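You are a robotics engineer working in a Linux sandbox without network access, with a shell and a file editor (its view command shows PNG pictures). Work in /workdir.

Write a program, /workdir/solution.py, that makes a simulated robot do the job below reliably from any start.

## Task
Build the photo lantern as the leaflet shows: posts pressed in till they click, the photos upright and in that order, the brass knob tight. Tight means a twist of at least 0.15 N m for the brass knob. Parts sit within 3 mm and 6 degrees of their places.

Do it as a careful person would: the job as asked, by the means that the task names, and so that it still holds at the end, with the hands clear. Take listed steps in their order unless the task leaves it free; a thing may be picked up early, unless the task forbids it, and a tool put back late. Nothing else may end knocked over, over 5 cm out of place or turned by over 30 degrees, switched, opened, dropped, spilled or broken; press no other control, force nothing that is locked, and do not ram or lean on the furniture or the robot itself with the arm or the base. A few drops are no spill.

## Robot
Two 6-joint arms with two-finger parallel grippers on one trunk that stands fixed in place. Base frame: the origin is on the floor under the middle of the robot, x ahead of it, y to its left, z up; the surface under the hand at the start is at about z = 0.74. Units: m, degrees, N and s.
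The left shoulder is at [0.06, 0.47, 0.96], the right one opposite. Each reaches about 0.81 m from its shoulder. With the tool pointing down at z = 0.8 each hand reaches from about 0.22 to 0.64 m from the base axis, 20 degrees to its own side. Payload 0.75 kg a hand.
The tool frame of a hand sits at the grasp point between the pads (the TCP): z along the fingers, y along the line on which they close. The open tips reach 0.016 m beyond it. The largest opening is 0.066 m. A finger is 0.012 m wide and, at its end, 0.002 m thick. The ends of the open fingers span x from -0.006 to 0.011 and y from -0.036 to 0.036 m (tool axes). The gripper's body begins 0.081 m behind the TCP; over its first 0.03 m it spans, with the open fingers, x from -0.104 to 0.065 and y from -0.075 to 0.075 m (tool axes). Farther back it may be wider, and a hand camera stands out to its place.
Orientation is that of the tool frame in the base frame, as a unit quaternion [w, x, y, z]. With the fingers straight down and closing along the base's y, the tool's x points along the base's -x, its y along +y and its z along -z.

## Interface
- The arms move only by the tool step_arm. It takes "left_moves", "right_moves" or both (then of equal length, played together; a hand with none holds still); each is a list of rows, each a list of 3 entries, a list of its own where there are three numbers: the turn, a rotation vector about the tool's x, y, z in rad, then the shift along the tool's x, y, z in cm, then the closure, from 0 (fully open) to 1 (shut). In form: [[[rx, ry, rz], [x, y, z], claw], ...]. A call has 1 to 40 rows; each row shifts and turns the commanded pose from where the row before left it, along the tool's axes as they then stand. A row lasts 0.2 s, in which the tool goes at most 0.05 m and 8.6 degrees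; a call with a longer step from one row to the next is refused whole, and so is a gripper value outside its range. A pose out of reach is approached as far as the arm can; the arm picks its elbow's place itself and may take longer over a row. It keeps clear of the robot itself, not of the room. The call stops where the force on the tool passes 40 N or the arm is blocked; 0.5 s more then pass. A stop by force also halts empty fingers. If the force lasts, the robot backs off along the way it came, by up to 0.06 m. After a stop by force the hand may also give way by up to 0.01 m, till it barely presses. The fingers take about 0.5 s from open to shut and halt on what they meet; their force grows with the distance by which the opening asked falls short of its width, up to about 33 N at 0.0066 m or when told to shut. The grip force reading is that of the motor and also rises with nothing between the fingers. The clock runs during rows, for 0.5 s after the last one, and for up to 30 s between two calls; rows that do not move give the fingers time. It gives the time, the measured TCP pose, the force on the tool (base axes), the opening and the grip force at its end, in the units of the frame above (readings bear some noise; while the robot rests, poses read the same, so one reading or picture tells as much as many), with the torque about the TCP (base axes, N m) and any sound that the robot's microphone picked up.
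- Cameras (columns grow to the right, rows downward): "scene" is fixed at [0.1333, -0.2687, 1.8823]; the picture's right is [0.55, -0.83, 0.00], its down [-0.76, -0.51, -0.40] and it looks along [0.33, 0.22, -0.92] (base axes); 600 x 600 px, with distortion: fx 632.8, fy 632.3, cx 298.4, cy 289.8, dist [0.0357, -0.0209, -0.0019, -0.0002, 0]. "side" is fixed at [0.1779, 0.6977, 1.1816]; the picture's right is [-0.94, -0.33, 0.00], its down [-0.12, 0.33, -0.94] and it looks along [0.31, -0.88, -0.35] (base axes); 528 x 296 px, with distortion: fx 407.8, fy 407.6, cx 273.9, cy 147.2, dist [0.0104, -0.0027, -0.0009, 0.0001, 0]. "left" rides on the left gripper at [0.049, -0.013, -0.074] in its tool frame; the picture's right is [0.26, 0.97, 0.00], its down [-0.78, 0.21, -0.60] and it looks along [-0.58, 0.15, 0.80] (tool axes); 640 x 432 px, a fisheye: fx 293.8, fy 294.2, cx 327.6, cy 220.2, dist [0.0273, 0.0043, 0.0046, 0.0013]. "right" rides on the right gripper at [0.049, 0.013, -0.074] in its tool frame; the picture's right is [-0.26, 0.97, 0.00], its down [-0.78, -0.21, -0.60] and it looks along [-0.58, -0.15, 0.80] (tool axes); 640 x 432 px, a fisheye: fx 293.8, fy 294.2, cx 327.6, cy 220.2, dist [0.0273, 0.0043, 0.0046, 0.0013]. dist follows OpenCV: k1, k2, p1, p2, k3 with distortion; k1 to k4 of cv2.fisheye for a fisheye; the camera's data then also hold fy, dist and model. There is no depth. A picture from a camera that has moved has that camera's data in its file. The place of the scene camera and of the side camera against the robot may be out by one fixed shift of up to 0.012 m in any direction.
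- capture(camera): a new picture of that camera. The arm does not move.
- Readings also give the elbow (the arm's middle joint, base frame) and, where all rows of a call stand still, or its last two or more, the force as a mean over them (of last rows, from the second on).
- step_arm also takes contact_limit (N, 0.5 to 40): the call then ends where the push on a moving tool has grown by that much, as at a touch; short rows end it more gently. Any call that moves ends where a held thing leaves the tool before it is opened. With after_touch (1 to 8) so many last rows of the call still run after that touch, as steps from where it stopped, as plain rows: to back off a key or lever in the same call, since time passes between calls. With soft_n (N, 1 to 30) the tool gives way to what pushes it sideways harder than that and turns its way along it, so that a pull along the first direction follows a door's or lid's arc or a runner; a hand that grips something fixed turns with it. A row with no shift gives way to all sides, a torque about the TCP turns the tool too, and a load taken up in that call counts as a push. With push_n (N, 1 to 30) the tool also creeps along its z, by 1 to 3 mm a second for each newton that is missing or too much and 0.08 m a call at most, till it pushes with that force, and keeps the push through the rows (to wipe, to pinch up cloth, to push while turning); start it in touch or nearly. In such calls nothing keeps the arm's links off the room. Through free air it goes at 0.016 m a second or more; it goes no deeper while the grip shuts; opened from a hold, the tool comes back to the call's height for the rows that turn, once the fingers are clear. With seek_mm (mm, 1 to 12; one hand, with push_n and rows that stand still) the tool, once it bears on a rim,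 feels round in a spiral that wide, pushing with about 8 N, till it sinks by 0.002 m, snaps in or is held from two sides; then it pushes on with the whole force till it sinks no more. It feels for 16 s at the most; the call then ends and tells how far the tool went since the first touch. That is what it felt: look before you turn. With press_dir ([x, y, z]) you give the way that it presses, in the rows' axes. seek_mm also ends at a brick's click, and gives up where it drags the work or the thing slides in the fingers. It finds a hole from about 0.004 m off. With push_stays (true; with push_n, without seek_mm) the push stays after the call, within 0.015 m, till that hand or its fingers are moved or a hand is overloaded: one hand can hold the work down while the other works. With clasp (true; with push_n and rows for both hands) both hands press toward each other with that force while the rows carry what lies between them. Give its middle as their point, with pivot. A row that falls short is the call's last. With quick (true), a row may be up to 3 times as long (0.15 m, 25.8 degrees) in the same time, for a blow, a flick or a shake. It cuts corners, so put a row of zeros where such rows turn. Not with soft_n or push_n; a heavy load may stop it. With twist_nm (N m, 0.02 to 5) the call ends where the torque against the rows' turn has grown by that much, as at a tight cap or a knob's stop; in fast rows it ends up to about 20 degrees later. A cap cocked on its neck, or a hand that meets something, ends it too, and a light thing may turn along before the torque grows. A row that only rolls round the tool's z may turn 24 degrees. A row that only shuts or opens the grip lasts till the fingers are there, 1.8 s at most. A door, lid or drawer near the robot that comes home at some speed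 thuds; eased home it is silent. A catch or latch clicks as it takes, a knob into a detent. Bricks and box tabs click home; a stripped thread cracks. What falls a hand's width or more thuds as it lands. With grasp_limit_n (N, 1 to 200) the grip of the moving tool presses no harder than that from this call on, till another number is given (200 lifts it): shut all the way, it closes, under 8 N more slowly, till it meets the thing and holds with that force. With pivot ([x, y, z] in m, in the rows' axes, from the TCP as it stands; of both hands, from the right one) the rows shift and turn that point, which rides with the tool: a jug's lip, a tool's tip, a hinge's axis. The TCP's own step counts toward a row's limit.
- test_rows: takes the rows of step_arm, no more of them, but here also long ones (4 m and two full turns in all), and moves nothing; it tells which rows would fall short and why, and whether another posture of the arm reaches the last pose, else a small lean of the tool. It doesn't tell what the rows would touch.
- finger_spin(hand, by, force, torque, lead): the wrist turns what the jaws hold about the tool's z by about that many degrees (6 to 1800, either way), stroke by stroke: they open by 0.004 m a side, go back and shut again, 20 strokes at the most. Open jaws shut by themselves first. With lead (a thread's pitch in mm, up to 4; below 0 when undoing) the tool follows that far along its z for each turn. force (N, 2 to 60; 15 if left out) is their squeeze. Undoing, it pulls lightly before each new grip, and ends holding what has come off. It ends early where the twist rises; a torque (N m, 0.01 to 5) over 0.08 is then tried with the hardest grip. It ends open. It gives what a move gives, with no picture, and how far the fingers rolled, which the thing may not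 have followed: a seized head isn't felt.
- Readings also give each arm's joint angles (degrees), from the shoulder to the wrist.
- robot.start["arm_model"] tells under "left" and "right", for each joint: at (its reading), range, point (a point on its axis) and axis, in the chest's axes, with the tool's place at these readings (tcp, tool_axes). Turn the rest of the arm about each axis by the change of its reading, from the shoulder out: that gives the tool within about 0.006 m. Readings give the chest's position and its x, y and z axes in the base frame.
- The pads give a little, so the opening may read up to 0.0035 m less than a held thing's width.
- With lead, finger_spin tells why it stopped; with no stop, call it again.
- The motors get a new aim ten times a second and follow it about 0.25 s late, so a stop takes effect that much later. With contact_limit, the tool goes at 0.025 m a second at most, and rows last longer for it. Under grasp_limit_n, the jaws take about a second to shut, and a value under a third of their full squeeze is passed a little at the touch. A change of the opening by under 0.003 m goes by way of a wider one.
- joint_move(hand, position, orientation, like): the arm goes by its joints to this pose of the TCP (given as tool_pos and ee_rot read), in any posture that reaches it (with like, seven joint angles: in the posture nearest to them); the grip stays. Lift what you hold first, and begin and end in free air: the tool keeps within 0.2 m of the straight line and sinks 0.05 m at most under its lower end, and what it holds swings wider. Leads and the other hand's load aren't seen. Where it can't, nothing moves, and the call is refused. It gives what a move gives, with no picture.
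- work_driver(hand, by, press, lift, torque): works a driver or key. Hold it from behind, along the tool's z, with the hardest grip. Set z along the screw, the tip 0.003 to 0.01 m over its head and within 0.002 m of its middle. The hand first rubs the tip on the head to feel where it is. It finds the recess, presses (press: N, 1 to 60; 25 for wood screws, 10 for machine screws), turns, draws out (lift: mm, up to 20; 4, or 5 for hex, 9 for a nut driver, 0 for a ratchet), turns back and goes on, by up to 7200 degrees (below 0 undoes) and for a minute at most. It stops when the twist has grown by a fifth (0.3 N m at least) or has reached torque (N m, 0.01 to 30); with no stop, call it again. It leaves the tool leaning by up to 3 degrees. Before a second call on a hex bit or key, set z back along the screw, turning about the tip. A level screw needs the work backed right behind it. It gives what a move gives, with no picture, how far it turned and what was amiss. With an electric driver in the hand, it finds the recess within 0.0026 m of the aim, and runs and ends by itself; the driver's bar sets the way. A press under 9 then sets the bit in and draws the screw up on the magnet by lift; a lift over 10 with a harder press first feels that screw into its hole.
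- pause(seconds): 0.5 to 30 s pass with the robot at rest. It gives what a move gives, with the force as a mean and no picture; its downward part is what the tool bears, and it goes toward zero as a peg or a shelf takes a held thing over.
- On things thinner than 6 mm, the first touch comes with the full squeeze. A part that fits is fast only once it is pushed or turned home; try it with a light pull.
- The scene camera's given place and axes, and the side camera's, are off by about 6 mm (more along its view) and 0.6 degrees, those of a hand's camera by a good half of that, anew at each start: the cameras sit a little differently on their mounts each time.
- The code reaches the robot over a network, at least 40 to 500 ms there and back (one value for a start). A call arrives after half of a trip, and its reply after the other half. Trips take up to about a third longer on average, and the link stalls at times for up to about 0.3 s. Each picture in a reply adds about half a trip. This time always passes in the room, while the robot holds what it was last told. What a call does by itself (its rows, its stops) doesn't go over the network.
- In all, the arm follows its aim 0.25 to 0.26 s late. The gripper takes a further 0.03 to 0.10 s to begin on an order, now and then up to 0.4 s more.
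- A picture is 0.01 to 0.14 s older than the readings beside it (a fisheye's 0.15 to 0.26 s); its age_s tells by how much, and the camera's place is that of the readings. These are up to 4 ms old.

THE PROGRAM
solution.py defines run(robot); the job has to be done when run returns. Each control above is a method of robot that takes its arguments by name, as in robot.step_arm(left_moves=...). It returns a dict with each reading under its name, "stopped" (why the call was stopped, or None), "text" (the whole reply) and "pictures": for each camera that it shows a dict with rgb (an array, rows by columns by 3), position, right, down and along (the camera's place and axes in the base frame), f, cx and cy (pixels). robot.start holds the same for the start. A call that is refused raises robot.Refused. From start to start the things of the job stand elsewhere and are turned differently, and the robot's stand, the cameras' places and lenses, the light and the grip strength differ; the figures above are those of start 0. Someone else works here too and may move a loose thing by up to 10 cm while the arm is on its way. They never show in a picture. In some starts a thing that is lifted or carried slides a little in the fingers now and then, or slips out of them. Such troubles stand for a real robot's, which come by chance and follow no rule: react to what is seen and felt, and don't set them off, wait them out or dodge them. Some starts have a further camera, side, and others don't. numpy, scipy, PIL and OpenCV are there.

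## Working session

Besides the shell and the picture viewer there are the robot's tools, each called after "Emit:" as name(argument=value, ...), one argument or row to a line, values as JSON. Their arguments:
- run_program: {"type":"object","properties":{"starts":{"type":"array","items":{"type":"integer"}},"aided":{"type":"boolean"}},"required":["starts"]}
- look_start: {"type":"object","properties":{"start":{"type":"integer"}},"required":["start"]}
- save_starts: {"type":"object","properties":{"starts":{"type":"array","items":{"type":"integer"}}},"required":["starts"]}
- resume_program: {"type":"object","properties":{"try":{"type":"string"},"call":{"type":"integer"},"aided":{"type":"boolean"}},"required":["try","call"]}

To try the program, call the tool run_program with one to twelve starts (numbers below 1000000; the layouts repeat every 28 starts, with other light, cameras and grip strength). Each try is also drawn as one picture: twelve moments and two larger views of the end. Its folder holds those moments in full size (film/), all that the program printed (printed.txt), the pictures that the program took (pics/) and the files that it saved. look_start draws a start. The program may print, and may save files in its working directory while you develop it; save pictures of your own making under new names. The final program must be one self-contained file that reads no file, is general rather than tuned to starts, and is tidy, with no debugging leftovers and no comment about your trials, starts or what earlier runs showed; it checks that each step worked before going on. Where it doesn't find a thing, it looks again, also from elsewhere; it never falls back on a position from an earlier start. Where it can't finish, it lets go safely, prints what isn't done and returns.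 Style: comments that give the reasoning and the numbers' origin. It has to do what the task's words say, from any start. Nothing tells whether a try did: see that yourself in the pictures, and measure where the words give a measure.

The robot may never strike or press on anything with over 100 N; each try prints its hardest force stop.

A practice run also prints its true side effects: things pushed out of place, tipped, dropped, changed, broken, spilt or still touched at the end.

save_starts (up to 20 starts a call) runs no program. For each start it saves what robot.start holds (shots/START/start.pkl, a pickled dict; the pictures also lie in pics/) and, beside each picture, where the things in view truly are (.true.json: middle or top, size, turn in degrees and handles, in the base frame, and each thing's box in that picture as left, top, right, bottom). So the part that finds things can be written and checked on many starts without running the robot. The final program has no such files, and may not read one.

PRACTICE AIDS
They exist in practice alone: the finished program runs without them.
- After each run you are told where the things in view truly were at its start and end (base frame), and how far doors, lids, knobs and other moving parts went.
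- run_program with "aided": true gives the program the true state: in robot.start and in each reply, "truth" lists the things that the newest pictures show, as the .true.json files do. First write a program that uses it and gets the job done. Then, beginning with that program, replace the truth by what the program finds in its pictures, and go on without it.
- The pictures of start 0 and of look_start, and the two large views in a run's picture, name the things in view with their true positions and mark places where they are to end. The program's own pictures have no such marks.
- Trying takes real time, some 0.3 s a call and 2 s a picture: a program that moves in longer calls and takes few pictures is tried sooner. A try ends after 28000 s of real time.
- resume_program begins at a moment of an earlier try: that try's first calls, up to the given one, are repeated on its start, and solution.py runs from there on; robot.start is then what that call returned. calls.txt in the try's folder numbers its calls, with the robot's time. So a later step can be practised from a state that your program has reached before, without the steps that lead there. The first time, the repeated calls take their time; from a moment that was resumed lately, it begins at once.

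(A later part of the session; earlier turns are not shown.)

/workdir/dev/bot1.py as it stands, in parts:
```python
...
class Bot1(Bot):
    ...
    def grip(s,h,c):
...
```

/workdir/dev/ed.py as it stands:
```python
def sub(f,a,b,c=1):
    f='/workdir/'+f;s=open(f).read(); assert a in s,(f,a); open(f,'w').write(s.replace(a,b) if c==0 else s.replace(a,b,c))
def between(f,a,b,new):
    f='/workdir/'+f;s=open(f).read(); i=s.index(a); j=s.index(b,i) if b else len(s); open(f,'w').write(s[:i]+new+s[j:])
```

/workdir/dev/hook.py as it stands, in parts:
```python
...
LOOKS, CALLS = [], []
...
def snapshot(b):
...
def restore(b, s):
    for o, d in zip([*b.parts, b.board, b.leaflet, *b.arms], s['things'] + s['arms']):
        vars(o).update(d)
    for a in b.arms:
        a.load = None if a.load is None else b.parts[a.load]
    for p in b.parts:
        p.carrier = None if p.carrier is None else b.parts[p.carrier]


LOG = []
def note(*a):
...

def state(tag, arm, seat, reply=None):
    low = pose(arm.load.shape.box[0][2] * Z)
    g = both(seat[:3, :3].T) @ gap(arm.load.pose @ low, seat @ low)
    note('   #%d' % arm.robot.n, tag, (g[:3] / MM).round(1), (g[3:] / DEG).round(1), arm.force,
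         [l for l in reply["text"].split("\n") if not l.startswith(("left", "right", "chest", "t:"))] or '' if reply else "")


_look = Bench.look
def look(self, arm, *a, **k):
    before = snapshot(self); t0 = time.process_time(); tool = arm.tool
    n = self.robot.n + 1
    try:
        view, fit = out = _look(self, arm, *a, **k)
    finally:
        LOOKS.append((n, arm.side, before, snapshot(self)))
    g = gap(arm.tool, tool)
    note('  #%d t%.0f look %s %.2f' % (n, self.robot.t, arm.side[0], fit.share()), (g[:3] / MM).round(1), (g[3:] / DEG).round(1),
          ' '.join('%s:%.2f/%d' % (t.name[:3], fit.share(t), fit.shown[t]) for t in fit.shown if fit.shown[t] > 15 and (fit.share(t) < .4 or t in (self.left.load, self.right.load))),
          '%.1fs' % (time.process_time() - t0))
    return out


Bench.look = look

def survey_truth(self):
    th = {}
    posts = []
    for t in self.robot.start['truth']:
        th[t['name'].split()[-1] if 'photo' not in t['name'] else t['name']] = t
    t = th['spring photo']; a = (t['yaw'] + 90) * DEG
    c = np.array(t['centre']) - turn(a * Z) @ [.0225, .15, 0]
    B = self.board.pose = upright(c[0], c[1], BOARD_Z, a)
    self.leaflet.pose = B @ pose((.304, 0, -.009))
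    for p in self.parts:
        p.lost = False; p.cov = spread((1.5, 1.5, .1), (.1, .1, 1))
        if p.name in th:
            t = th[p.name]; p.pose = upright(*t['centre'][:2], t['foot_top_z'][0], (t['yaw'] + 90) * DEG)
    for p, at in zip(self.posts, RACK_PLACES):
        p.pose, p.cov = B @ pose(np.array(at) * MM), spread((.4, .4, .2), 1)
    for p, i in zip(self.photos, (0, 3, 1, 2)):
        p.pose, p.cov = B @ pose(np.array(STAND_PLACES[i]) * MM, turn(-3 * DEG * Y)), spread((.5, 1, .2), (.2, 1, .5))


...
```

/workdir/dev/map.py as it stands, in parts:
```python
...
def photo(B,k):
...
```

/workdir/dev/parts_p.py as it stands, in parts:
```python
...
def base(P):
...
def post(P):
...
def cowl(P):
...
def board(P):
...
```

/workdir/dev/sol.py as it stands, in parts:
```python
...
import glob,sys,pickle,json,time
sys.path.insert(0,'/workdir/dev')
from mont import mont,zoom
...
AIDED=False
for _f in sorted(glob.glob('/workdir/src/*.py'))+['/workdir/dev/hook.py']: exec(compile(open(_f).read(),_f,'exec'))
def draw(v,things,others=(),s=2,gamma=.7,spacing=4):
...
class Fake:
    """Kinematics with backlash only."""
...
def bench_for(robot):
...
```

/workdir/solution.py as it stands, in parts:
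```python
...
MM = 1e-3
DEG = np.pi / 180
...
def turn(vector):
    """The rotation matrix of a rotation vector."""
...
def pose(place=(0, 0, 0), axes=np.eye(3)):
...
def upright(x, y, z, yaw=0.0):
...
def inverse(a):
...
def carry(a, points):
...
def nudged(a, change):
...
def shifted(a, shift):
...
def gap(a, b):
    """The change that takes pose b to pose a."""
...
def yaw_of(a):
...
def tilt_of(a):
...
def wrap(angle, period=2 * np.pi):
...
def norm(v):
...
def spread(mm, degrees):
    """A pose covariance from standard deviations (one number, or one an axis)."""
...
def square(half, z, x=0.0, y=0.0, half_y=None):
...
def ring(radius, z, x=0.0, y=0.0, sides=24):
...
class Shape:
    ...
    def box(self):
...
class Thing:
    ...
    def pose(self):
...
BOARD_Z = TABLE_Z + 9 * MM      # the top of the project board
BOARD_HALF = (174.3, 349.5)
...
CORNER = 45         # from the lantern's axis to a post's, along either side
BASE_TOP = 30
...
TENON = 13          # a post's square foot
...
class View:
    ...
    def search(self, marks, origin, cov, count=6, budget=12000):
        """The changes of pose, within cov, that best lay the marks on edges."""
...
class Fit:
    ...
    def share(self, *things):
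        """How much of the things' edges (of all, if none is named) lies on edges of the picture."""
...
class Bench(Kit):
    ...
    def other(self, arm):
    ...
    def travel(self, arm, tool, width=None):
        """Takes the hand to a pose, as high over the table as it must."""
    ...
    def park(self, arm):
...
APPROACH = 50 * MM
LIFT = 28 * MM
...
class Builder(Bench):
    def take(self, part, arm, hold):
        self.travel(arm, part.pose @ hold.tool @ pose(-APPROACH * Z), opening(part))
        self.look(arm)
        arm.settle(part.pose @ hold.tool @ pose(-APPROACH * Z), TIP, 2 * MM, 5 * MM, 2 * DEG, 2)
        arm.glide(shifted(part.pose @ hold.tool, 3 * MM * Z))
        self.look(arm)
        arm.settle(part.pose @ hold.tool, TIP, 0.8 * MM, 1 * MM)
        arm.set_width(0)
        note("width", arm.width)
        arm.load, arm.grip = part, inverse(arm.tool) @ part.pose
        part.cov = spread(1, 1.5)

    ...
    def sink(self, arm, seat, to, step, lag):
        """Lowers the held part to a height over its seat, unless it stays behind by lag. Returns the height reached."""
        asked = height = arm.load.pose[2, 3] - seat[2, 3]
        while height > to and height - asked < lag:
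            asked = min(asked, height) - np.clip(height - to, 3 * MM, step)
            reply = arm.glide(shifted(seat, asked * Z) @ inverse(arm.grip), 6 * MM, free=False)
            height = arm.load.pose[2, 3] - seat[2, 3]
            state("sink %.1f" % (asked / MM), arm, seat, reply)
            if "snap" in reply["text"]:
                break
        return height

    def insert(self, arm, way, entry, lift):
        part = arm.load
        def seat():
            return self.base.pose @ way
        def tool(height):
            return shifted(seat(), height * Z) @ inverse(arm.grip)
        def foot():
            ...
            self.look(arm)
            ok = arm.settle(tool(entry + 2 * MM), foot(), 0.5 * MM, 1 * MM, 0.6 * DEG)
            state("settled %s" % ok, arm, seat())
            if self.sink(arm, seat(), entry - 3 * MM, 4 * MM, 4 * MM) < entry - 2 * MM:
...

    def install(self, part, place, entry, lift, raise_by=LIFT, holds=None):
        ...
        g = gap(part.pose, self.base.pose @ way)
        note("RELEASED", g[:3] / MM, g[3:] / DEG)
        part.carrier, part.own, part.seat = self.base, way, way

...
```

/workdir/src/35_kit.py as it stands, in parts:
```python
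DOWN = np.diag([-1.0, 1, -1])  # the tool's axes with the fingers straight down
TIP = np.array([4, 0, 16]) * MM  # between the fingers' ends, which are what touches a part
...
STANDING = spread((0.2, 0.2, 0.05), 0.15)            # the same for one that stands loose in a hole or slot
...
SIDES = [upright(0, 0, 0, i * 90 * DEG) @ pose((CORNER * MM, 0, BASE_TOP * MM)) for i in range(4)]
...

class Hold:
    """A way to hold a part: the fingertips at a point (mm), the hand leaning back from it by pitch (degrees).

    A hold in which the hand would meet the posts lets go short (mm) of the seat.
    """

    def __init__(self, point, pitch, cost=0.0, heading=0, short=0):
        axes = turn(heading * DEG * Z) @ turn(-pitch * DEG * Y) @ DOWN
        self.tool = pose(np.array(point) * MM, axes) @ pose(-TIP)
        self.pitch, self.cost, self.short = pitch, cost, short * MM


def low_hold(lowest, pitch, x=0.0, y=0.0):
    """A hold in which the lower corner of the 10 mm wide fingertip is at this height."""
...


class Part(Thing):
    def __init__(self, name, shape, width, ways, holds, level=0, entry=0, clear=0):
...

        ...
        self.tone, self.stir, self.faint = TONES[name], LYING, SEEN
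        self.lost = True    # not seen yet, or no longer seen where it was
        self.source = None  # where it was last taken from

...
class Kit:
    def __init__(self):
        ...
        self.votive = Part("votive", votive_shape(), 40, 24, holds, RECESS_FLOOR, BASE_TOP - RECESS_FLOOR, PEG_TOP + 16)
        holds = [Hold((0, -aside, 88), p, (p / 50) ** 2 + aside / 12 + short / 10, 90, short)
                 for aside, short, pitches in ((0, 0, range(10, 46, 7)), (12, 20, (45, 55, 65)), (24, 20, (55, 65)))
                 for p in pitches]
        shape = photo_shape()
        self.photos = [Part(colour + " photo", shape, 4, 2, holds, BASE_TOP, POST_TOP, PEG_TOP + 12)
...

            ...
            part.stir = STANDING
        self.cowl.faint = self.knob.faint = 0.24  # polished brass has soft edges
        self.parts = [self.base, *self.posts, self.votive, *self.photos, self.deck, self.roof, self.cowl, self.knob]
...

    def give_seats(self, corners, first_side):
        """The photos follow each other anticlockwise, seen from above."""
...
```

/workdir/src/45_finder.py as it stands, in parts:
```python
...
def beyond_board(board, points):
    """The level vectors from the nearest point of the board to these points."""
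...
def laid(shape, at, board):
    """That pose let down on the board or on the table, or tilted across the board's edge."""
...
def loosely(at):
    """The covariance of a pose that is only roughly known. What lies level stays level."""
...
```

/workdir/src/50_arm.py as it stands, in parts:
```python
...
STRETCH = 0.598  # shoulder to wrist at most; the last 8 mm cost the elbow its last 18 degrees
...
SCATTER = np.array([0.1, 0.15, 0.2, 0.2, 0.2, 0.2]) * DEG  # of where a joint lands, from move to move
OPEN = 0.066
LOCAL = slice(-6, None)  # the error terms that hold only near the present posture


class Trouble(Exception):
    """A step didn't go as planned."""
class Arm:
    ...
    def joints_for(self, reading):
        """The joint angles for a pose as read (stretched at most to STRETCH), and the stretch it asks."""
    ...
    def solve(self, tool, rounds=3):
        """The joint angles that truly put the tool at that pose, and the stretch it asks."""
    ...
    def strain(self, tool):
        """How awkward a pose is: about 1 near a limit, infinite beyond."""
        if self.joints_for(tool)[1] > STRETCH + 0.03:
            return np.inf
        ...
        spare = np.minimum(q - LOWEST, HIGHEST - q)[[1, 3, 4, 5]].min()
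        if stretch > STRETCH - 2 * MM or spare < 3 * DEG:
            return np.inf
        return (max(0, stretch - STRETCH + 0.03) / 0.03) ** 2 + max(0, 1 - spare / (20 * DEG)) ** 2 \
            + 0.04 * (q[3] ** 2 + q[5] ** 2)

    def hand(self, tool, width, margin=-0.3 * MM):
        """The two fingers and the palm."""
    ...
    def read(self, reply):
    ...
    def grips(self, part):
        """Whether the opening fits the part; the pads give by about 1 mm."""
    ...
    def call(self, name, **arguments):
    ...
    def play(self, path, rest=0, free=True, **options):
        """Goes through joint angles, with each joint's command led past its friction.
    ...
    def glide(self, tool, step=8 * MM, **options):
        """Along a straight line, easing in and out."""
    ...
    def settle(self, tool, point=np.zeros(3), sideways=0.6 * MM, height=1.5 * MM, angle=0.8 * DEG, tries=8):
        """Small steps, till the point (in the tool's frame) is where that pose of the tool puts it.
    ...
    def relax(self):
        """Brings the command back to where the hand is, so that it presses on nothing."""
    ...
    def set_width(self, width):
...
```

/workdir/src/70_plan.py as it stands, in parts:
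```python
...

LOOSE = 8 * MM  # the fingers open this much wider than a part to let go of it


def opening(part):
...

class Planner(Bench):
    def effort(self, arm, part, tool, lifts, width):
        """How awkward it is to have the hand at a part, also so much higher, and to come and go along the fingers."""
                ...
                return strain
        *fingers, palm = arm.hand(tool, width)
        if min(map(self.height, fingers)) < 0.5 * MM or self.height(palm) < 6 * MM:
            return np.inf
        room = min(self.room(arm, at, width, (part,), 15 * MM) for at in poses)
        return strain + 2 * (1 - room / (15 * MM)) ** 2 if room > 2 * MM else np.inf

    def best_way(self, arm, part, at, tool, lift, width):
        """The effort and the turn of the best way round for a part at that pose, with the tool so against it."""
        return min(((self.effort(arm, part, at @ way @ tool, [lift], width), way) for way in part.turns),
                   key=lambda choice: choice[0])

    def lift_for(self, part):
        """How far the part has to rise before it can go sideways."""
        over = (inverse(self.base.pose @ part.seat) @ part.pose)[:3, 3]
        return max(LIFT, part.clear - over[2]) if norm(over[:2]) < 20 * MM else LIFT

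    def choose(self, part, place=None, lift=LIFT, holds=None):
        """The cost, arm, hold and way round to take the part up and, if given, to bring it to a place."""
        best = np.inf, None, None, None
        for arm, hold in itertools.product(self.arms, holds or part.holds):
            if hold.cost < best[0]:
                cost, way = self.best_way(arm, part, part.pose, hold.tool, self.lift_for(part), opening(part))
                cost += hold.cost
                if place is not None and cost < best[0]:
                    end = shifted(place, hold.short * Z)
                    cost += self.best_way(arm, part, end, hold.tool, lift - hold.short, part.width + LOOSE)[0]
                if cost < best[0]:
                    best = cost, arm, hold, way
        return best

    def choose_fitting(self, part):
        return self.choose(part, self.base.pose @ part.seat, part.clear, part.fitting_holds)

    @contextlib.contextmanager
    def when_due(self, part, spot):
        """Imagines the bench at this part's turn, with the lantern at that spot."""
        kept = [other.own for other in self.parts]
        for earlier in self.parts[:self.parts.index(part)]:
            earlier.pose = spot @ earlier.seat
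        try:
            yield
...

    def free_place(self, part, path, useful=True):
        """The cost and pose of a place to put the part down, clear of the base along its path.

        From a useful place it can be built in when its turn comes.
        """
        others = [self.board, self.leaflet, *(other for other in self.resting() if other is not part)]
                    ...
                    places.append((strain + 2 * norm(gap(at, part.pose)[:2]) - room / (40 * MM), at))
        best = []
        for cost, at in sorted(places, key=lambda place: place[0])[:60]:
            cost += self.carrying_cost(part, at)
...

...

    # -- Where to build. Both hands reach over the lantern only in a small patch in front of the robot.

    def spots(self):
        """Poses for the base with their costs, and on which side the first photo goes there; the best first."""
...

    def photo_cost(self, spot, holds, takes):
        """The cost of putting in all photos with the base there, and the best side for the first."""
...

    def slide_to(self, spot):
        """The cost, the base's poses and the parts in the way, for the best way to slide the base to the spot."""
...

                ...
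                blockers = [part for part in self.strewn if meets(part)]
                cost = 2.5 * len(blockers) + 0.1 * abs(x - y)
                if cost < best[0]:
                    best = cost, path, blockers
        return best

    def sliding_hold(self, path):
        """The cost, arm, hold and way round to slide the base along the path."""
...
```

```bash
cd /workdir && export OMP_NUM_THREADS=1 && python3 - <<'EOF'
import sys; sys.path.insert(0,'dev')
from ed import *
between('src/35_kit.py','class Hold:','def low_hold','''class Hold:
    """A way to hold a part: the fingertips at a point (mm), the hand leaning back from it by pitch (degrees)."""

    def __init__(self, point, pitch, cost, heading=0):
        axes = turn(heading * DEG * Z) @ turn(-pitch * DEG * Y) @ DOWN
        self.tool, self.cost = pose(np.array(point) * MM, axes) @ pose(-TIP), cost


''')
sub('src/35_kit.py','''        holds = [Hold((0, -aside, 88), p, (p / 50) ** 2 + aside / 12 + short / 10, 90, short)
                 for aside, short, pitches in ((0, 0, range(10, 46, 7)), (12, 20, (45, 55, 65)), (24, 20, (55, 65)))
                 for p in pitches]
''','''        # A far photo needs a flat hand near its corner. That hand would meet the posts, so it lets go early.
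        holds = [Hold((0, 0, 88), p, (p / 50) ** 2, 90) for p in range(10, 46, 7)]
        holds += [Hold((0, -aside, 88), p, (p / 50) ** 2 + aside / 12 + 2, 90) for aside in (12, 24) for p in (45, 55, 65)]
''')
sub('src/35_kit.py','''        self.lost = True    # not''','''        self.drops = (0.0,)  # heights over its seat at which it may be let go
        self.lost = True    # not''')
sub('src/35_kit.py','''        self.cowl.faint =''','''        for photo in self.photos:
            photo.drops = 0.0, 20 * MM  # the grooves guide it
        self.cowl.faint =''')
sub('src/50_arm.py','''        """How awkward a pose is: about 1 near a limit, infinite beyond."""''','''        """How awkward a pose is: about 1 near a limit, MARGINAL at it, infinite beyond."""''')
sub('src/50_arm.py','''        if self.joints_for(tool)[1] > STRETCH + 0.03:''','''        if self.joints_for(tool)[1] > STRETCH + 0.05:''')
sub('src/50_arm.py','''        if stretch > STRETCH - 2 * MM or spare < 3 * DEG:
            return np.inf
        return (max(0, stretch - STRETCH + 0.03) / 0.03) ** 2 + max(0, 1 - spare / (20 * DEG)) ** 2 \\
            + 0.04 * (q[3] ** 2 + q[5] ** 2)''','''        if stretch > STRETCH + 3 * MM or spare < -DEG:
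            return np.inf
        return (max(0, stretch - STRETCH + 0.03) / 0.03) ** 2 + max(0, 1 - spare / (20 * DEG)) ** 2 \\
            + 0.04 * (q[3] ** 2 + q[5] ** 2) + MARGINAL * (stretch > STRETCH - 3 * MM or spare < 3 * DEG)''')
sub('src/50_arm.py','''OPEN = 0.066
''','''OPEN = 0.066
MARGINAL = 10  # the cost of what can only just be done; ordinary costs are about 1
''')
between('src/70_plan.py','''        *fingers, palm = arm.hand(tool, width)''','''    def choose_fitting''','''        *fingers, palm = arm.hand(tool, width)
        ground = min(*map(self.height, fingers), self.height(palm) - 5 * MM)
        room = min(self.room(arm, at, width, (part,), 15 * MM) for at in poses)
        if ground < -1.5 * MM or room <= 0:
            return np.inf
        return strain + 2 * (1 - room / (15 * MM)) ** 2 + MARGINAL * (ground < 0.5 * MM or room < 2 * MM)

    def best_grasp(self, arm, part, hold):
        """The cost of taking the part so from its best side, and the grasp: the tool's pose against the part."""
        lifts, grasps = [self.lift_for(part)], [way @ hold.tool for way in part.turns]
        return cheapest((hold.cost + self.effort(arm, part, part.pose @ grasp, lifts, opening(part)), grasp)
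                        for grasp in grasps)

    def best_end(self, arm, part, grasp, place, clear):
        """The cost, the way round and the drop that are best for bringing the part to a place in this grasp."""
        return cheapest((drop / (10 * MM) + self.effort(arm, part, shifted(place @ way @ grasp, drop * Z),
                                                        [clear - drop], part.width + LOOSE), way, drop)
                        for way in part.turns for drop in part.drops)

    def off_seat(self, part):
        """Where the part is against its seat, in the base's axes."""
        return (inverse(self.base.pose) @ part.pose)[:3, 3] - part.seat[:3, 3]

    def lift_for(self, part):
        """How far the part has to rise before it can go sideways."""
        off = self.off_seat(part)
        return max(LIFT, part.clear - off[2]) if norm(off[:2]) < 20 * MM else LIFT

    def choose(self, part, place=None, clear=LIFT, holds=None):
        """The cost, arm and grasp that are best to take the part up and, if given, to bring it to a place."""
        best = np.inf, None, None
        for hold, arm in itertools.product(holds or part.holds, self.arms):
            if hold.cost < best[0]:
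                cost, grasp = self.best_grasp(arm, part, hold)
                if place is not None and cost < best[0]:
                    cost += self.best_end(arm, part, grasp, place, clear)[0]
                best = cheapest([best, (cost, arm, grasp)])
        return best

''')
sub('src/70_plan.py','''class Planner''','''def cheapest(choices):
    return min(choices, key=lambda choice: choice[0])


class Planner''')
sub('src/70_plan.py','''    def free_place(self, part, path, useful=True):
        """The cost and pose of a place to put the part down, clear of the base along its path.

        From a useful place it can be built in when its turn comes.
        """''','''    def free_place(self, part, path):
        """Where to put the part down, clear of the base along its path, so that it can be built in from there."""''')
between('src/70_plan.py','''        best = []
''','''    # -- Where to build''','''        good = []
        for cost, at in sorted(places, key=lambda place: place[0])[:60]:
            with self.when_due(part, path[-1]):
                part.pose = at
                cost += self.choose_fitting(part)[0]
            cost += self.choose(part, at)[0] if cost < MARGINAL else np.inf
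            if cost < np.inf:
                good.append((cost, at))
            if len(good) > 3:
                break
        return cheapest(good)[1] if good else None

''')
between('src/70_plan.py','''    def spots(self):''','''    def photo_cost''','''    def photo_holds(self):
        """The arms and holds in which any photo can be taken, and what each costs for each photo."""
        holds = list(itertools.product(self.arms, self.photos[0].holds))
        takes = np.array([[self.best_grasp(arm, photo, hold)[0] for arm, hold in holds] for photo in self.photos])
        usable = takes.min(0) < np.inf
        return list(itertools.compress(holds, usable)), takes[:, usable]

    def spots(self):
        """Costs and poses of the spots to build at, the best first."""
        holds = self.photo_holds()
        nearest = max(0.32, self.board.pose[0, 3] - (BOARD_HALF[0] - 70) * MM)
        places = itertools.product(nearest + np.arange(5) * 0.012, np.arange(-0.09, 0.091, 0.015), np.arange(-45, 45, 7.5))
        spots = []
        for spot in (self.base.pose, *(upright(x, y, BOARD_Z, yaw * DEG) for x, y, yaw in places)):
            if norm(beyond_board(self.board, carry(spot, np.array(square(60, 0)) * MM))).max() == 0:
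                top = upright(*spot[:2, 3], BOARD_Z + APPROACH) @ self.knob.seat @ self.knob.holds[0].tool
                cost = min(arm.strain(top) + 2 * (arm.shoulder[1] * self.knob.pose[1, 3] < 0) for arm in self.arms)
                if cost < np.inf:
                    spots.append((cost + self.photo_cost(spot, *holds)[0] + (spot is not self.base.pose), spot))
        return sorted(spots, key=lambda spot: spot[0])

''')
sub('src/70_plan.py','''                cost = 2.5 * len(blockers) + 0.1 * abs(x - y)
                if cost < best[0]:
                    best = cost, path, blockers
''','''                best = cheapest([best, (2.5 * len(blockers) + 0.1 * abs(x - y), path, blockers)])
''')
between('src/70_plan.py','''    def sliding_hold''',None,'''    def plan_slide(self):
        """The base's path to the best spot, and the parts that are in its way."""
        best = np.inf, None, None
        for cost, spot in self.spots()[:40]:
            if cost < best[0]:
                more, path, blockers = self.slide_to(spot)
                best = cheapest([best, (cost + more, path, blockers)])
        note("SPOT", round(best[0], 2), best[1] and ((best[1][-1][:2, 3] / MM).round(), round(wrap(yaw_of(best[1][-1]) / DEG, 90)), [p.name for p in best[2]]))
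        if best[0] == np.inf:
            raise Trouble("the base can't be brought within reach of both hands")
        return best[1:]

    def sliding_grasp(self, path):
        """The cost, arm and grasp that are best to slide the base along the path."""
        best = np.inf, None, None
        for arm, hold, way in itertools.product(self.arms, self.base.holds, self.base.turns):
            cost, grasp = hold.cost, way @ hold.tool
            for at in (path[-1], *path[:-1:2]):
                if cost < best[0]:
                    cost = max(cost, hold.cost + self.effort(arm, self.base, at @ grasp, (), opening(self.base)))
            best = cheapest([best, (cost, arm, grasp)])
        return best
''')
sub('dev/hook.py','''def state(''','''FITS = []


def note_fit(fit, part=None):
    FITS.append(('%s=%.2f/%d' % (part.name[:3].upper(), fit.share(), sum(fit.shown.values()))) if part else '%.2f ' % fit.share() +
                ' '.join('%s:%.2f/%d' % (t.name[:3], fit.share(t), fit.shown[t]) for t in fit.shown if fit.shown[t] > 25 and fit.share(t) < .4))


def state(''')
between('dev/hook.py','''    try:
        view, fit''','Bench.look = look','''    FITS.clear()
    try:
        return _look(self, arm, *a, **k)
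    finally:
        LOOKS.append((n, arm.side, before, snapshot(self)))
        g = gap(arm.tool, tool)
        slid = gap(pose(-TIP) @ arm.grip @ inverse(grip) @ pose(TIP), np.eye(4)) if arm.load else np.zeros(6)
        note('  #%d t%.0f look %s' % (n, self.robot.t, arm.side[0]), (g[:3] / MM).round(1), (g[3:] / DEG).round(1), ' '.join(FITS), '%.1fs' % (time.process_time() - t0),
             *(['SLID', (slid[:3] / MM).round(1), (slid[3:] / DEG).round(1)] if norm(slid[:3]) > 2 * MM or norm(slid[3:]) > 2.5 * DEG else []))


''')
sub('dev/hook.py','tool = arm.tool\n','tool = arm.tool; grip = arm.grip\n')
sub('dev/hook.py',"        a.load = None if a.load is None else b.parts[a.load]\n    for p in b.parts:\n        p.carrier = None if p.carrier is None else b.parts[p.carrier]","        a.load = None if a.load is None else b.parts[a.load]\n    for p in b.parts:\n        p.carrier = b.parts[p.carrier] if isinstance(p.carrier, int) else None")
EOF
cat > src/80_steps.py <<'EOF'


# ---------------------------------------------------------------------------
# Handling parts
# ---------------------------------------------------------------------------

TOUCH = 22  # N; above what the joints' friction shows in the force reading
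# Where to aim when a part doesn't go in: at the seen place first, then round it by about the error of sight.
AIMS = [np.zeros(3)] * 3 + [MM * point for radius in (0.8, 1.4) for point in ring(radius, 0, sides=5)]


class Handler(Planner):
    def reach_for(self, part, arm, grasp, width):
        """Brings the open fingers round the part, looking at it on the way."""
        if not arm:
            raise Trouble(f"no hand gets at the {part.name}")
        self.park(self.other(arm))
        before = [other.lost for other in self.parts]
        self.travel(arm, part.pose @ grasp @ pose(-APPROACH * Z), width)
        self.look(arm, part.carrier or part)
        if part is self.base and before != [other.lost for other in self.parts]:
            raise Trouble("something has been moved, perhaps into the base's way")
        arm.settle(part.pose @ grasp @ pose(-APPROACH * Z), TIP, 2 * MM, 5 * MM, 2 * DEG, 4)
        arm.glide(shifted(part.pose @ grasp, 3 * MM * Z), contact_limit=TOUCH)
        self.look(arm, part.carrier or part)
        arm.settle(part.pose @ grasp, TIP, 0.8 * MM, 1 * MM)

    @staticmethod
    def close_on(part, arm):
        arm.set_width(0)
        note("   width", arm.width)
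        if not arm.grips(part):
            part.lost = not part.carrier
            raise Trouble(f"the fingers didn't close on the {part.name}")

    def take(self, part, arm, grasp):
        note("TAKE", part.name, arm and (arm.side, round(180 - tilt_of(grasp) / DEG)), self.robot.n)
        self.reach_for(part, arm, grasp, opening(part))
        self.close_on(part, arm)
        arm.load, arm.grip, arm.clicked = part, inverse(arm.tool) @ part.pose, False
        part.cov = spread(1, 1.5)  # closing fingers shift it a little
        if norm(self.off_seat(part)[:2]) > 20 * MM:
            part.source = part.pose

    def lift(self, arm):
        """Draws the held part straight out of its hole, slot or seat."""
        part = arm.load
        out = part.pose[:3, 2] if tilt_of(part.pose) < 5 * DEG else Z
        arm.glide(shifted(arm.tool, self.lift_for(part) * out), 5 * MM)
        self.look(arm)

    @staticmethod
    def sink(arm, place, to, step, lag):
        """Lowers the held part to a height over a place, unless it stays behind by lag. Returns the height reached.

        The soft arm presses with about 1.5 N for each millimetre of lag.
        """
        asked = height = arm.load.pose[2, 3] - place[2, 3]
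        while height > to and height - asked < lag and not (arm.clicked and arm.load.name == "post"):
            asked = min(asked, height) - np.clip(height - to, 3 * MM, step)
            reply = arm.glide(shifted(place, asked * Z) @ inverse(arm.grip), 6 * MM, free=False)
            height = arm.load.pose[2, 3] - place[2, 3]
            state("sink %.1f" % (asked / MM), arm, place, reply)
        return height

    def bring(self, arm, goal, entry, clear):
        """Carries the held part over its goal (a stand-in) and feels it in. Returns how far it may drop."""
        part = arm.load
        cost, way, drop = self.best_end(arm, part, inverse(arm.grip), goal.pose, clear)
        note("BRING", part.name, round(cost, 2), drop)
        if cost == np.inf:
            raise Trouble(f"the {part.name} can't be brought there as it is held")
        goal.own = goal.own @ way

        def over(height, aside=0):
            """The tool's pose for that height, and the part's foot in the tool's frame."""
            return shifted(goal.pose, height * Z + aside) @ inverse(arm.grip), carry(arm.grip, part.shape.box[0][2] * Z)

        self.travel(arm, over(clear)[0])
        self.look(arm, goal.carrier)
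        if arm.strain(over(entry)[0]) == np.inf:
            raise Trouble(f"the {part.name} has turned in the fingers")
        arm.settle(*over(clear), 2 * MM, 5 * MM, 2 * DEG, 6)
        for aside in AIMS:
            arm.glide(over(entry + 4 * MM, aside)[0], 5 * MM)
            if not entry:
                return drop
            self.look(arm, goal.carrier)
            ok = arm.settle(*over(entry + 2 * MM, aside), 0.5 * MM, 1 * MM, 0.6 * DEG)
            state("settled %s" % ok, arm, goal.pose)
            if part is self.knob:  # its thread carries it till it is turned
                return drop
            if self.sink(arm, shifted(goal.pose, aside), entry - 3 * MM, 4 * MM, 4 * MM) < entry - 2 * MM:
                return drop
        raise Trouble(f"the {part.name} doesn't go in")

    def release(self, arm):
        arm.load = None
        arm.relax()
        arm.set_width(arm.width + LOOSE + MM)
        arm.glide(arm.tool @ pose(-APPROACH * Z))

    def put_down(self, arm, place):
        """On the board or table, or back into the rack or a stand."""
        part = arm.load
        slotted = part not in self.strewn and tilt_of(place) < 10 * DEG
        goal = part.at(place)
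        self.bring(arm, goal, TENON * MM * slotted, LIFT)
        if self.sink(arm, goal.pose, -6 * MM, 4 * MM, 3 * MM) > 4 * MM:
            raise Trouble(f"something is under the {part.name}")
        arm.load, part.pose = None, pose((*part.pose[:2, 3], place[2, 3]), goal.pose[:3, :3])
        part.cov = loosely(place) / 4 + part.stir
        self.release(arm)
        self.look(arm, part)

    def move(self, part, place):
        note("MOVE", part.name, (part.pose[:3, 3] / MM).round(), (place[:3, 3] / MM).round())
        _, arm, grasp = self.choose(part, place)
        self.take(part, arm, grasp)
        self.lift(arm)
        self.put_down(arm, place)

    def free_hands(self):
        """After trouble: puts back what a hand still holds, and takes the hands out from between things."""
        for arm in self.arms:
            arm.call("pause", seconds=0.5)
            part = arm.load
            if part and part is not self.base:
                if arm.grips(part):
                    self.lift(arm)
                    self.put_down(arm, part.source)
                    continue
                # It has slipped out. If it didn't fall back or into its seat, it has to be searched for.
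                arm.load, part.lost = None, True
                part.pose = min(part.source, self.base.pose @ part.seat, key=lambda at: norm(gap(at, part.pose)[:3]))
            if arm.claw == 1:
                arm.load = None
                arm.set_width(arm.width + LOOSE)
            if self.room(arm, arm.tool, arm.width, q=arm.q) < 15 * MM:
                arm.glide(arm.tool @ pose(-APPROACH * Z))
        self.level_base()

    def level_base(self):
        if not self.base.lost:
            self.base.pose = upright(*self.base.pose[:2, 3], BOARD_Z, yaw_of(self.base.pose))
            self.base.cov = loosely(self.base.pose) / 16


# ---------------------------------------------------------------------------
# The leaflet's steps
# ---------------------------------------------------------------------------

ROLL = 140 * DEG   # the wrist rolls this far either way in a stroke on the knob
PITCH = 1 * MM     # of the stud's thread
TIGHT = 0.25       # N m as read: the 0.15 asked for, the wrist's friction of 0.04, and a margin
ATTEMPTS = 6


class Builder(Handler):
    def place_base(self):
        """Slides the base, which is too heavy to carry by one side, to where both hands can work on it."""
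        path, blockers = self.plan_slide()
        for part in blockers:
            place = self.free_place(part, path)
            if place is None:
                raise Trouble(f"the {part.name} is in the base's way")
            self.move(part, place)
        if norm(gap(path[-1], path[0])) > MM:
            self.slide(path)
        cost, first_side = self.photo_cost(self.base.pose, *self.photo_holds())
        if cost == np.inf:
            raise Trouble("the base isn't within reach of both hands")
        # The corners farthest from the arm come first, so that the hand never reaches over a post.
        arm = min(self.arms, key=lambda arm: norm(arm.shoulder - self.posts[0].middle))
        corners = np.array(square(CORNER, BASE_TOP)) * MM
        self.give_seats(corners[np.argsort(-norm(carry(self.base.pose, corners) - arm.shoulder))], first_side)
        for part in self.strewn:  # a part close to the base may be out of reach once the lantern has grown
            with self.when_due(part, self.base.pose):
                later = self.choose(part)[0]
            if later > 3 + self.choose(part)[0]:
                self.make_handy(part)

    def slide(self, path):
        _, arm, grasp = self.sliding_grasp(path)
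        self.take(self.base, arm, grasp)
        arm.glide(path[len(path) // 2] @ inverse(arm.grip), 5 * MM, free=False)
        lead, most = np.zeros(6), np.array([20 * MM, 20 * MM, 0, 0, 0, 8 * DEG])
        for _ in range(4):  # the soft arm trails its command under the drag, so the command has to lead
            arm.glide(nudged(path[-1], lead) @ inverse(arm.grip), 5 * MM, rest=1, free=False)
            self.base.cov = loosely(path[-1]) / 2 + STANDING
            self.look(arm)
            miss = gap(path[-1], self.base.pose)
            note("   slid", miss[:3] / MM, miss[3:] / DEG, arm.force)
            if norm(miss[:2]) < 4 * MM and abs(miss[5]) < 2 * DEG:
                break
            lead = np.clip(lead + miss, -most, most)
        arm.load = None
        self.level_base()
        self.release(arm)
        self.look(arm, self.base)

    def make_handy(self, part):
        place = self.free_place(part, [self.base.pose])
        if place is not None:
            self.move(part, place)

    def fit(self, part):
        if part in self.strewn and self.choose_fitting(part)[0] > MARGINAL:
            self.make_handy(part)
        cost, arm, grasp = self.choose_fitting(part)
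        note("PART", part.name, round(cost, 2))
        self.take(part, arm, grasp)
        self.lift(arm)
        goal = part.at(part.seat)
        goal.carrier = self.base
        drop = self.bring(arm, goal, part.entry, part.clear)
        if part in self.posts:
            self.press_home(arm, goal)
        elif part is self.knob:
            self.start_thread(arm, goal)
        else:
            self.set_in(arm, goal, drop)

    def build_in(self, part, height=0.0):
        for arm in self.arms:
            arm.load = None
        part.carrier, part.own, part.lost = self.base, shifted(part.seat, height * Z), False

    def press_home(self, arm, goal):
        self.sink(arm, goal.pose, -5 * MM, 15 * MM, 14 * MM)
        if not arm.clicked:
            raise Trouble("the post didn't click")
        self.build_in(arm.load)
        self.release(arm)

    def set_in(self, arm, goal, drop):
        """Lowers the part till it rests, and sees that it is home, before and after letting go."""
        part = arm.load
        for lag in (4 * MM, 7 * MM, 10 * MM):
            self.sink(arm, goal.pose, drop or -4 * MM, 15 * MM, lag)
            arm.relax()
            self.look(arm, self.base)
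            if self.off_seat(part)[2] < drop + 2.5 * MM:
                break
        else:
            raise Trouble(f"the {part.name} sticks")
        arm.load, part.pose, part.cov = None, goal.pose, spread((1, 1, 1 + drop / MM / 2), 1)
        self.release(arm)
        self.look(arm, part)
        top = part.shape.box[1][2] * Z  # what the camera sees best
        off = carry(part.pose, top) - carry(goal.pose, top)
        note("RELEASED", off / MM, round(tilt_of(part.pose) / DEG, 1))
        if norm(off[:2]) > 3.5 * MM or off[2] > 2.5 * MM or tilt_of(part.pose) > 3.5 * DEG:
            raise Trouble(f"the {part.name} isn't in its seat")
        self.build_in(part)

    # -- The knob. The fingertips are 4 mm off the tool's axis, so the hand circles round the stud as it rolls.

    def rolled(self, arm, grasp, roll, press=0.0):
        """The tool's pose at the knob with the wrist at that roll."""
        at = shifted(self.knob.pose, -press * Z)
        return at @ upright(0, 0, 0, arm.solve(at @ grasp)[0][5] - roll) @ grasp

    def roll_to(self, arm, grasp, end, press=0.0, **options):
        rolls = np.linspace(arm.q[5], end, int(abs(end - arm.q[5]) / (8 * DEG)) + 2)[1:]
        arm.play([arm.solve(self.rolled(arm, grasp, roll, press))[0] for roll in rolls], free=not press, **options)

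    def stroke(self, arm, grasp):
        """Turns the knob clockwise as far as the wrist goes. Returns whether it has come tight."""
        start, snug = arm.q[5], False
        try:
            self.roll_to(arm, grasp, ROLL, 1.5 * MM, twist_nm=0.11)
        except Trouble as stop:
            snug = "torque grew" in str(stop)
            if not snug:
                raise
        height = self.off_seat(self.knob)[2] - PITCH * (arm.q[5] - start) / (2 * np.pi)
        self.build_in(self.knob, max(height, 0))
        note("   #%d stroke" % self.robot.n, round(height / MM, 1), round(arm.q[5] / DEG), snug, arm.torque, arm.force)
        twists = [0, 0]
        # Once snug, the twist grows by about 0.004 N m a degree.
        while snug and min(twists[-2:]) < TIGHT - 0.01 and len(twists) < 18 and arm.q[5] < ROLL + 20 * DEG:
            self.roll_to(arm, grasp, arm.q[5] + 5 * DEG, 0.5 * MM, rest=3)
            twists.append(arm.torque[2])
        note("   twists", twists[2:], round(arm.q[5] / DEG))
        return min(twists[-2:]) >= TIGHT - 0.01

    def start_thread(self, arm, goal):
        """Sets the knob on the stud with the wrist wound back, so that the thread has caught when the fingers open."""
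        knob, grasp = self.knob, inverse(arm.grip)
        self.roll_to(arm, grasp, -ROLL)
        self.look(arm, self.base)
        place, grasp = upright(*goal.pose[:3, 3], yaw_of(knob.pose)), inverse(arm.grip)
        ok = arm.settle(shifted(place, (knob.entry + 2 * MM) * Z) @ grasp, arm.grip[:3, 3], 0.5 * MM, 1 * MM, 0.6 * DEG, 16)
        state("settled %s" % ok, arm, place)
        self.sink(arm, place, knob.entry / 2, 4 * MM, 3 * MM)
        self.build_in(knob, knob.entry)
        self.stroke(arm, grasp)
        self.release(arm)

    def tighten(self):
        knob, grasp, width = self.knob, self.knob.holds[0].tool, self.knob.width + 12 * MM
        arm = min(self.arms, key=lambda arm: arm.strain(self.rolled(arm, grasp, 0, -APPROACH)) + 5 * norm(gap(arm.tool, knob.pose)[:3]))
        self.reach_for(knob, arm, inverse(knob.pose) @ self.rolled(arm, grasp, -ROLL), width)
        for _ in range(12):  # its 6 mm of thread take eight strokes
            self.close_on(knob, arm)
            self.tight = self.stroke(arm, grasp)
            if self.tight:
                return self.release(arm)
            arm.relax()
            arm.set_width(width)
            self.roll_to(arm, grasp, -ROLL)
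            self.look(arm, self.base)
            arm.settle(self.rolled(arm, grasp, -ROLL), TIP, 1 * MM, 1.5 * MM, tries=4)
        raise Trouble("the knob doesn't come tight")

    # -- The whole job

    def persist(self, name, step, done):
        """Tries a step till it is done. Each new try begins with empty hands and a search for what is lost."""
        for attempt in range(ATTEMPTS):
            try:
                if attempt:
                    self.free_hands()
                if step != self.survey and any(part.lost for part in self.parts):
                    self.search()
                if not done():
                    step()
                return True
            except (Trouble, self.robot.Refused) as trouble:
                note("TROUBLE", self.robot.n, name, trouble)
                print(f"{name}: {trouble}")
        return False

    def build(self):
        self.tight = False
        steps = [("find the kit", self.survey, bool), ("bring the base within reach", self.place_base, bool)]
        steps += [(f"fit the {part.name}", functools.partial(self.fit, part), lambda part=part: part.carrier)
                  for part in self.parts[1:]]
        steps.append(("tighten the knob", self.tighten, lambda: self.tight))
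        while steps and self.persist(*steps[0]):
            steps.pop(0)
        if steps:
            with contextlib.suppress(Trouble):
                self.free_hands()
        for arm in self.arms:
            self.park(arm)
        print("Not done: " + ", ".join(name for name, *_ in steps) if steps else "The lantern is built.")


def run(robot):
    Builder(robot).build()
EOF
cat > build.py <<'EOF'
import glob,sys,re
s=''.join(open(f).read() for f in sorted(glob.glob('/workdir/src/*.py')))
mode=sys.argv[1] if len(sys.argv)>1 else 'final'
if mode!='final':
    s+='\n\nAIDED = %s\n'%(mode=='aided')+open('/workdir/dev/hook.py').read()+''.join(open(f).read() for f in sys.argv[2:])
else:
    s=re.sub(r'(?m)^ *(note|note_fit|state)\(.*\n','',s)
    s=s.replace('ok = arm.settle','arm.settle').replace('reply = arm.glide','arm.glide')
open('/workdir/solution.py','w').write(s)
print(len(s.split('\n')),'lines')
EOF
cat > dev/dry.py <<'EOF'
"""Planning dry run on true layouts, without pictures."""
from sol import *
import sol
verbose='-v' in sys.argv
sol.ECHO=verbose
Bench.survey=survey_truth
Bench.look=lambda s,a,*k,**kk:None
_close=Handler.close_on
def close(part,arm):
    arm.robot.hold=part.width-MM;_close(part,arm)
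Handler.close_on=staticmethod(close)
_sw=Arm.set_width
def sw(s,w):
    if w: s.robot.hold=0
    _sw(s,w)
Arm.set_width=sw
def ph(s,arm,goal):
    s.sink(arm,goal.pose,.001,.015,.01);s.build_in(arm.load);s.release(arm)
Builder.press_home=ph
_st=Builder.stroke
Builder.stroke=lambda s,a,g:_st(s,a,g) or s.off_seat(s.knob)[2]<.0045
for n in [int(a) for a in sys.argv[1:] if a!='-v']:
    LOG.clear();r=Fake(n);t0=time.time();b=bench_for(r);b.build()
    o=[]
    for l in LOG:
        w=l.split()
        if w[0] in('SPOT','MOVE','TROUBLE'): o.append(l.replace('array',''))
        if w[0]=='PART' and float(w[-1])>3: o.append(l)
        if w[0]=='BRING' and (float(w[-2])>3 or float(w[-1])): o.append(l)
        if w[0]=='travel' and float(w[4])<-.003: o.append(l.strip())
    print(n,'t %.0f cpu %.0f'%(r.t,time.time()-t0),' | '.join(o),flush=True)
EOF
python3 - <<'EOF'
import sys; sys.path.insert(0,'/workdir/dev')
from ed import *
sub('dev/hook.py',"t = th[p.name]; p.pose = upright(*t['centre'][:2], t['foot_top_z'][0], (t['yaw'] + 90) * DEG)","t = th[p.name]; p.pose = laid(p.shape, upright(*t['centre'][:2], t['foot_top_z'][0], (t['yaw'] + 90) * DEG), self.board)")
EOF
cd dev && (python3 dry.py 0 1 2 > ../tmp/d0.txt 2>&1 & python3 dry.py 9 20 3 > ../tmp/d1.txt 2>&1; wait); cut -c1-700 ../tmp/d0.txt ../tmp/d1.txt
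```

```text
The lantern is built.
0 t 542 cpu 32 SPOT 5.23 (([365., -45.]), -8, []) | MOVE knob [ 390. -153.  749.] [ 394. -210.  749.]
fit the votive: no hand gets at the votive
fit the votive: no hand gets at the votive
fit the votive: no hand gets at the votive
fit the votive: no hand gets at the votive
fit the votive: no hand gets at the votive
fit the votive: no hand gets at the votive
Not done: fit the votive, fit the green photo, fit the blue photo, fit the orange photo, fit the white photo, fit the deck, fit the roof, fit the cowl, fit the knob, tighten the knob
1 t 157 cpu 231 SPOT 3.66 (([377.,  90.]), -8, []) | PART votive inf | TROUBLE 71 fit the votive no hand gets at the votive | PART votive inf | TROUBLE 72 fit the votive no hand gets at the votive | PART votive inf | TROUBLE 72 fit the votive no hand gets at the votive | PART votive inf | TROUBLE 72 fit the votive no hand gets at the votive | PART votive inf | TROUBLE 72 fit the votive no hand gets at the votive | PART votive inf | TROUBLE 72 fit the votive no hand gets at the votive
The lantern is built.
2 t 548 cpu 33 SPOT 9.38 (([355., -30.]), -8, ['cowl', 'votive']) | MOVE cowl [387. -37. 749.] [ 331. -189.  749.] | MOVE votive [300. -82. 749.] [ 330. -289.  749.]
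The lantern is built.
9 t 501 cpu 24 SPOT 4.88 (([365., -30.]), -8, [])
The lantern is built.
20 t 489 cpu 24 SPOT 9.91 (([365., -30.]), -8, []) | PART white photo 7.52 | BRING white photo 2.34 0.02
The lantern is built.
3 t 531 cpu 27 SPOT 7.39 (([365., -30.]), -8, ['knob']) | MOVE knob [313. -81. 749.] [ 320. -185.  749.]
```

```bash
cd /workdir && export OMP_NUM_THREADS=1 && python3 - <<'EOF'
import sys; sys.path.insert(0,'dev')
from ed import *
between('src/70_plan.py','''    def spots(self):''','''    def slide_to''','''    def loose_holds(self, part):
        """Costs, arms and holds to build in a strewn part, if need be after putting it down in a handier place."""
        holds = []
        for arm in self.arms:
            costs = [self.best_grasp(arm, part, hold)[0] for hold in part.holds]
            relay = min(min(costs) + RELAY, MARGINAL)
            holds += sorted(((min(cost, relay + hold.cost), arm, hold) for cost, hold in zip(costs, part.fitting_holds)),
                            key=lambda choice: choice[0])[:3]
        return holds

    @staticmethod
    def strain_over(seat, part, arm, hold):
        """Of holding the part clear over a seat, with 15 mm to spare."""
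        return min(arm.strain(shifted(seat, (part.clear + 15 * MM) * Z) @ way @ hold.tool) for way in part.turns)

    def photo_cost(self, spot, holds, takes):
        """The cost of putting in all photos with the base there, and the best side for the first."""
        gives = np.array([[self.strain_over(spot @ side, self.photos[0], *hold) for hold in holds] for side in SIDES])
        costs = [(takes + np.roll(gives, -first, 0)).min(1, initial=np.inf).sum() for first in range(4)]
        return min(costs), np.argmin(costs)

    def spots(self):
        """Costs and poses of the spots on the board to build at, the best first."""
        photo_holds, holds = self.photo_holds(), {part: self.loose_holds(part) for part in (self.posts[0], *self.strewn)}

        @functools.cache
        def other_cost(x, y):
            return sum(min(cost + self.strain_over(upright(x, y, BOARD_Z) @ part.seat, part, arm, hold)
                           for cost, arm, hold in holds[part]) for part in holds)

        nearest = max(0.32, self.board.pose[0, 3] - (BOARD_HALF[0] - 73) * MM)
        places = itertools.product(nearest + np.arange(5) * 0.012, np.arange(-0.06, 0.061, 0.012), np.arange(-42, 43, 7))
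        spots = []
        for spot in (self.base.pose, *(upright(x, y, BOARD_Z, yaw * DEG) for x, y, yaw in places)):
            cost = other_cost(*spot[:2, 3]) + (spot is not self.base.pose)
            if cost < np.inf and norm(beyond_board(self.board, carry(spot, np.array(square(58, 0)) * MM))).max() == 0:
                spots.append((cost + self.photo_cost(spot, *photo_holds)[0], spot))
        return sorted(spots, key=lambda spot: spot[0])

''')
sub('src/70_plan.py','2.5 * len(blockers)','RELAY * len(blockers)')
sub('src/70_plan.py','''to let go of it
''','''to let go of it
RELAY = 2.5     # the cost of putting a part down and taking it up again
''')
sub('dev/dry.py',"sol.ECHO=verbose","sol.ECHO=verbose;sol.ATTEMPTS=1")
EOF
cd dev && (python3 dry.py `seq 0 2 27` > ../tmp/d0.txt 2>&1 & python3 dry.py `seq 1 2 27` > ../tmp/d1.txt 2>&1; wait); cat ../tmp/d0.txt ../tmp/d1.txt | grep -v "^The l\|^Not done\|^fit" | sort -n | cut -c1-400
```

```text
Still running in the background as job /tmp/bash_jobs.1000/6835516930a3 (pid 3699).
```

```bash
cat /tmp/bash_jobs.1000/6835516930a3/stdout | sed 's/  */ /g; s/ 749\.//g'
```

```text
0 t 537 cpu 37 SPOT 6.6 (([368., -48.]), -14, []) | MOVE knob [ 390. -153.] [ 394. -210.]
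1 t 547 cpu 45 SPOT 8.1 (([356., -12.]), -14, ['roof']) | MOVE roof [342. -56.] [ 415. -386. 740.] | PART knob 12.09 | BRING knob 11.95 0.0
2 t 546 cpu 43 SPOT 13.25 (([358., -24.]), -14, ['cowl', 'votive']) | MOVE cowl [387. -37.] [ 331. -189.] | MOVE votive [300. -82.] [ 330. -289.]
3 t 526 cpu 33 SPOT 8.33 (([368., -24.]), -14, ['knob']) | MOVE knob [313. -81.] [ 320. -185.]
4 t 495 cpu 25 SPOT 7.65 (([364., -24.]), -14, [])
5 t 549 cpu 32 SPOT 8.86 (([370., -24.]), -14, ['roof']) | MOVE roof [475. -98.] [ 522. -461. 740.] | PART knob 3.24
6 t 519 cpu 48 SPOT 7.31 (([338., 59.]), -6, []) | MOVE knob [562. 8.] [369. 215.]
7 t 508 cpu 37 SPOT 2.98 (([320., -24.]), -14, [])
8 t 562 cpu 27 SPOT 8.96 (([368., -24.]), -14, ['roof']) | MOVE roof [339. -91.] [ 494. -235.]
9 t 500 cpu 30 SPOT 5.95 (([368., -24.]), -14, [])
10 t 519 cpu 50 SPOT 5.71 (([320., -36.]), 7, []) | MOVE votive [561. 11.] [ 369. -160.]
11 t 522 cpu 44 SPOT 8.24 (([366., -12.]), -7, ['cowl']) | MOVE cowl [333. 45.] [ 488. -194.] | PART knob 12.28 | BRING knob 12.27 0.0
12 t 557 cpu 39 SPOT 5.88 (([320., -24.]), -14, ['knob']) | MOVE knob [340. -64.] [ 444. -260.]
13 t 215 cpu 93 SPOT 10.69 (([368., 36.]), 7, ['knob', 'votive']) | MOVE knob [336. -33.] [494. 365. 740.] | MOVE votive [399. -28.] [420. -85.] | PART votive inf | TROUBLE 98 fit the votive no hand gets at the votive
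14 t 534 cpu 33 SPOT 7.76 (([368., -24.]), -14, []) | MOVE knob [468. -60.] [ 469. -160.]
15 t 540 cpu 39 SPOT 6.34 (([320., 48.]), -7, ['knob']) | MOVE knob [312. 60.] [444. 140.]
16 t 498 cpu 43 SPOT 2.97 (([320., -24.]), -14, [])
17 t 545 cpu 37 SPOT 10.83 (([368., -24.]), -14, ['knob', 'votive']) | MOVE knob [339. -91.] [ 469. -210.] | MOVE votive [ 418. -118.] [ 369. -160.]
18 t 139 cpu 72 SPOT 25.83 (([368., -24.]), -14, []) | PART votive inf | TROUBLE 70 fit the votive no hand gets at the votive
19 t 591 cpu 53 SPOT 7.95 (([320., -24.]), -14, ['deck', 'cowl']) | MOVE deck [339. 140.] [321. 171.] | MOVE cowl [276. -30.] [ 414. -181.] | MOVE knob [ 268. -113.] [ 264. -178.]
20 t 493 cpu 30 SPOT 10.89 (([368., -48.]), -14, []) | PART white photo 7.51 | BRING white photo 2.32 0.02
21 t 549 cpu 39 SPOT 10.49 (([361., -24.]), -14, ['roof', 'knob']) | MOVE roof [340. 29.] [ 483. -233.] | MOVE knob [ 426. -100.] [ 431. -357.]
22 t 530 cpu 77 SPOT 9.39 (([368., -24.]), -14, ['roof']) | MOVE roof [ 335. -111.] [ 394. -310.] | PART votive 12.62 | BRING votive 12.4 0.0
23 t 437 cpu 43 SPOT 12.75 (([320., 24.]), -14, []) | PART knob inf | TROUBLE 222 fit the knob no hand gets at the knob
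24 t 550 cpu 26 SPOT 11.0 (([368., -24.]), -14, ['roof']) | MOVE roof [362. -91.] [ 394. -360. 740.]
25 t 563 cpu 51 SPOT 7.48 (([320., 48.]), -14, ['cowl', 'knob']) | MOVE cowl [343. 77.] [320. 215.] | MOVE knob [283. -10.] [494. 390. 740.]
26 t 453 cpu 47 SPOT 14.98 (([320., 24.]), -14, ['votive']) | MOVE votive [302. 72.] [320. 165.] | PART knob inf | TROUBLE 234 fit the knob no hand gets at the knob
27 t 143 cpu 69 SPOT 18.53 (([364., -36.]), -14, []) | PART votive inf | TROUBLE 70 fit the votive no hand gets at the votive
```

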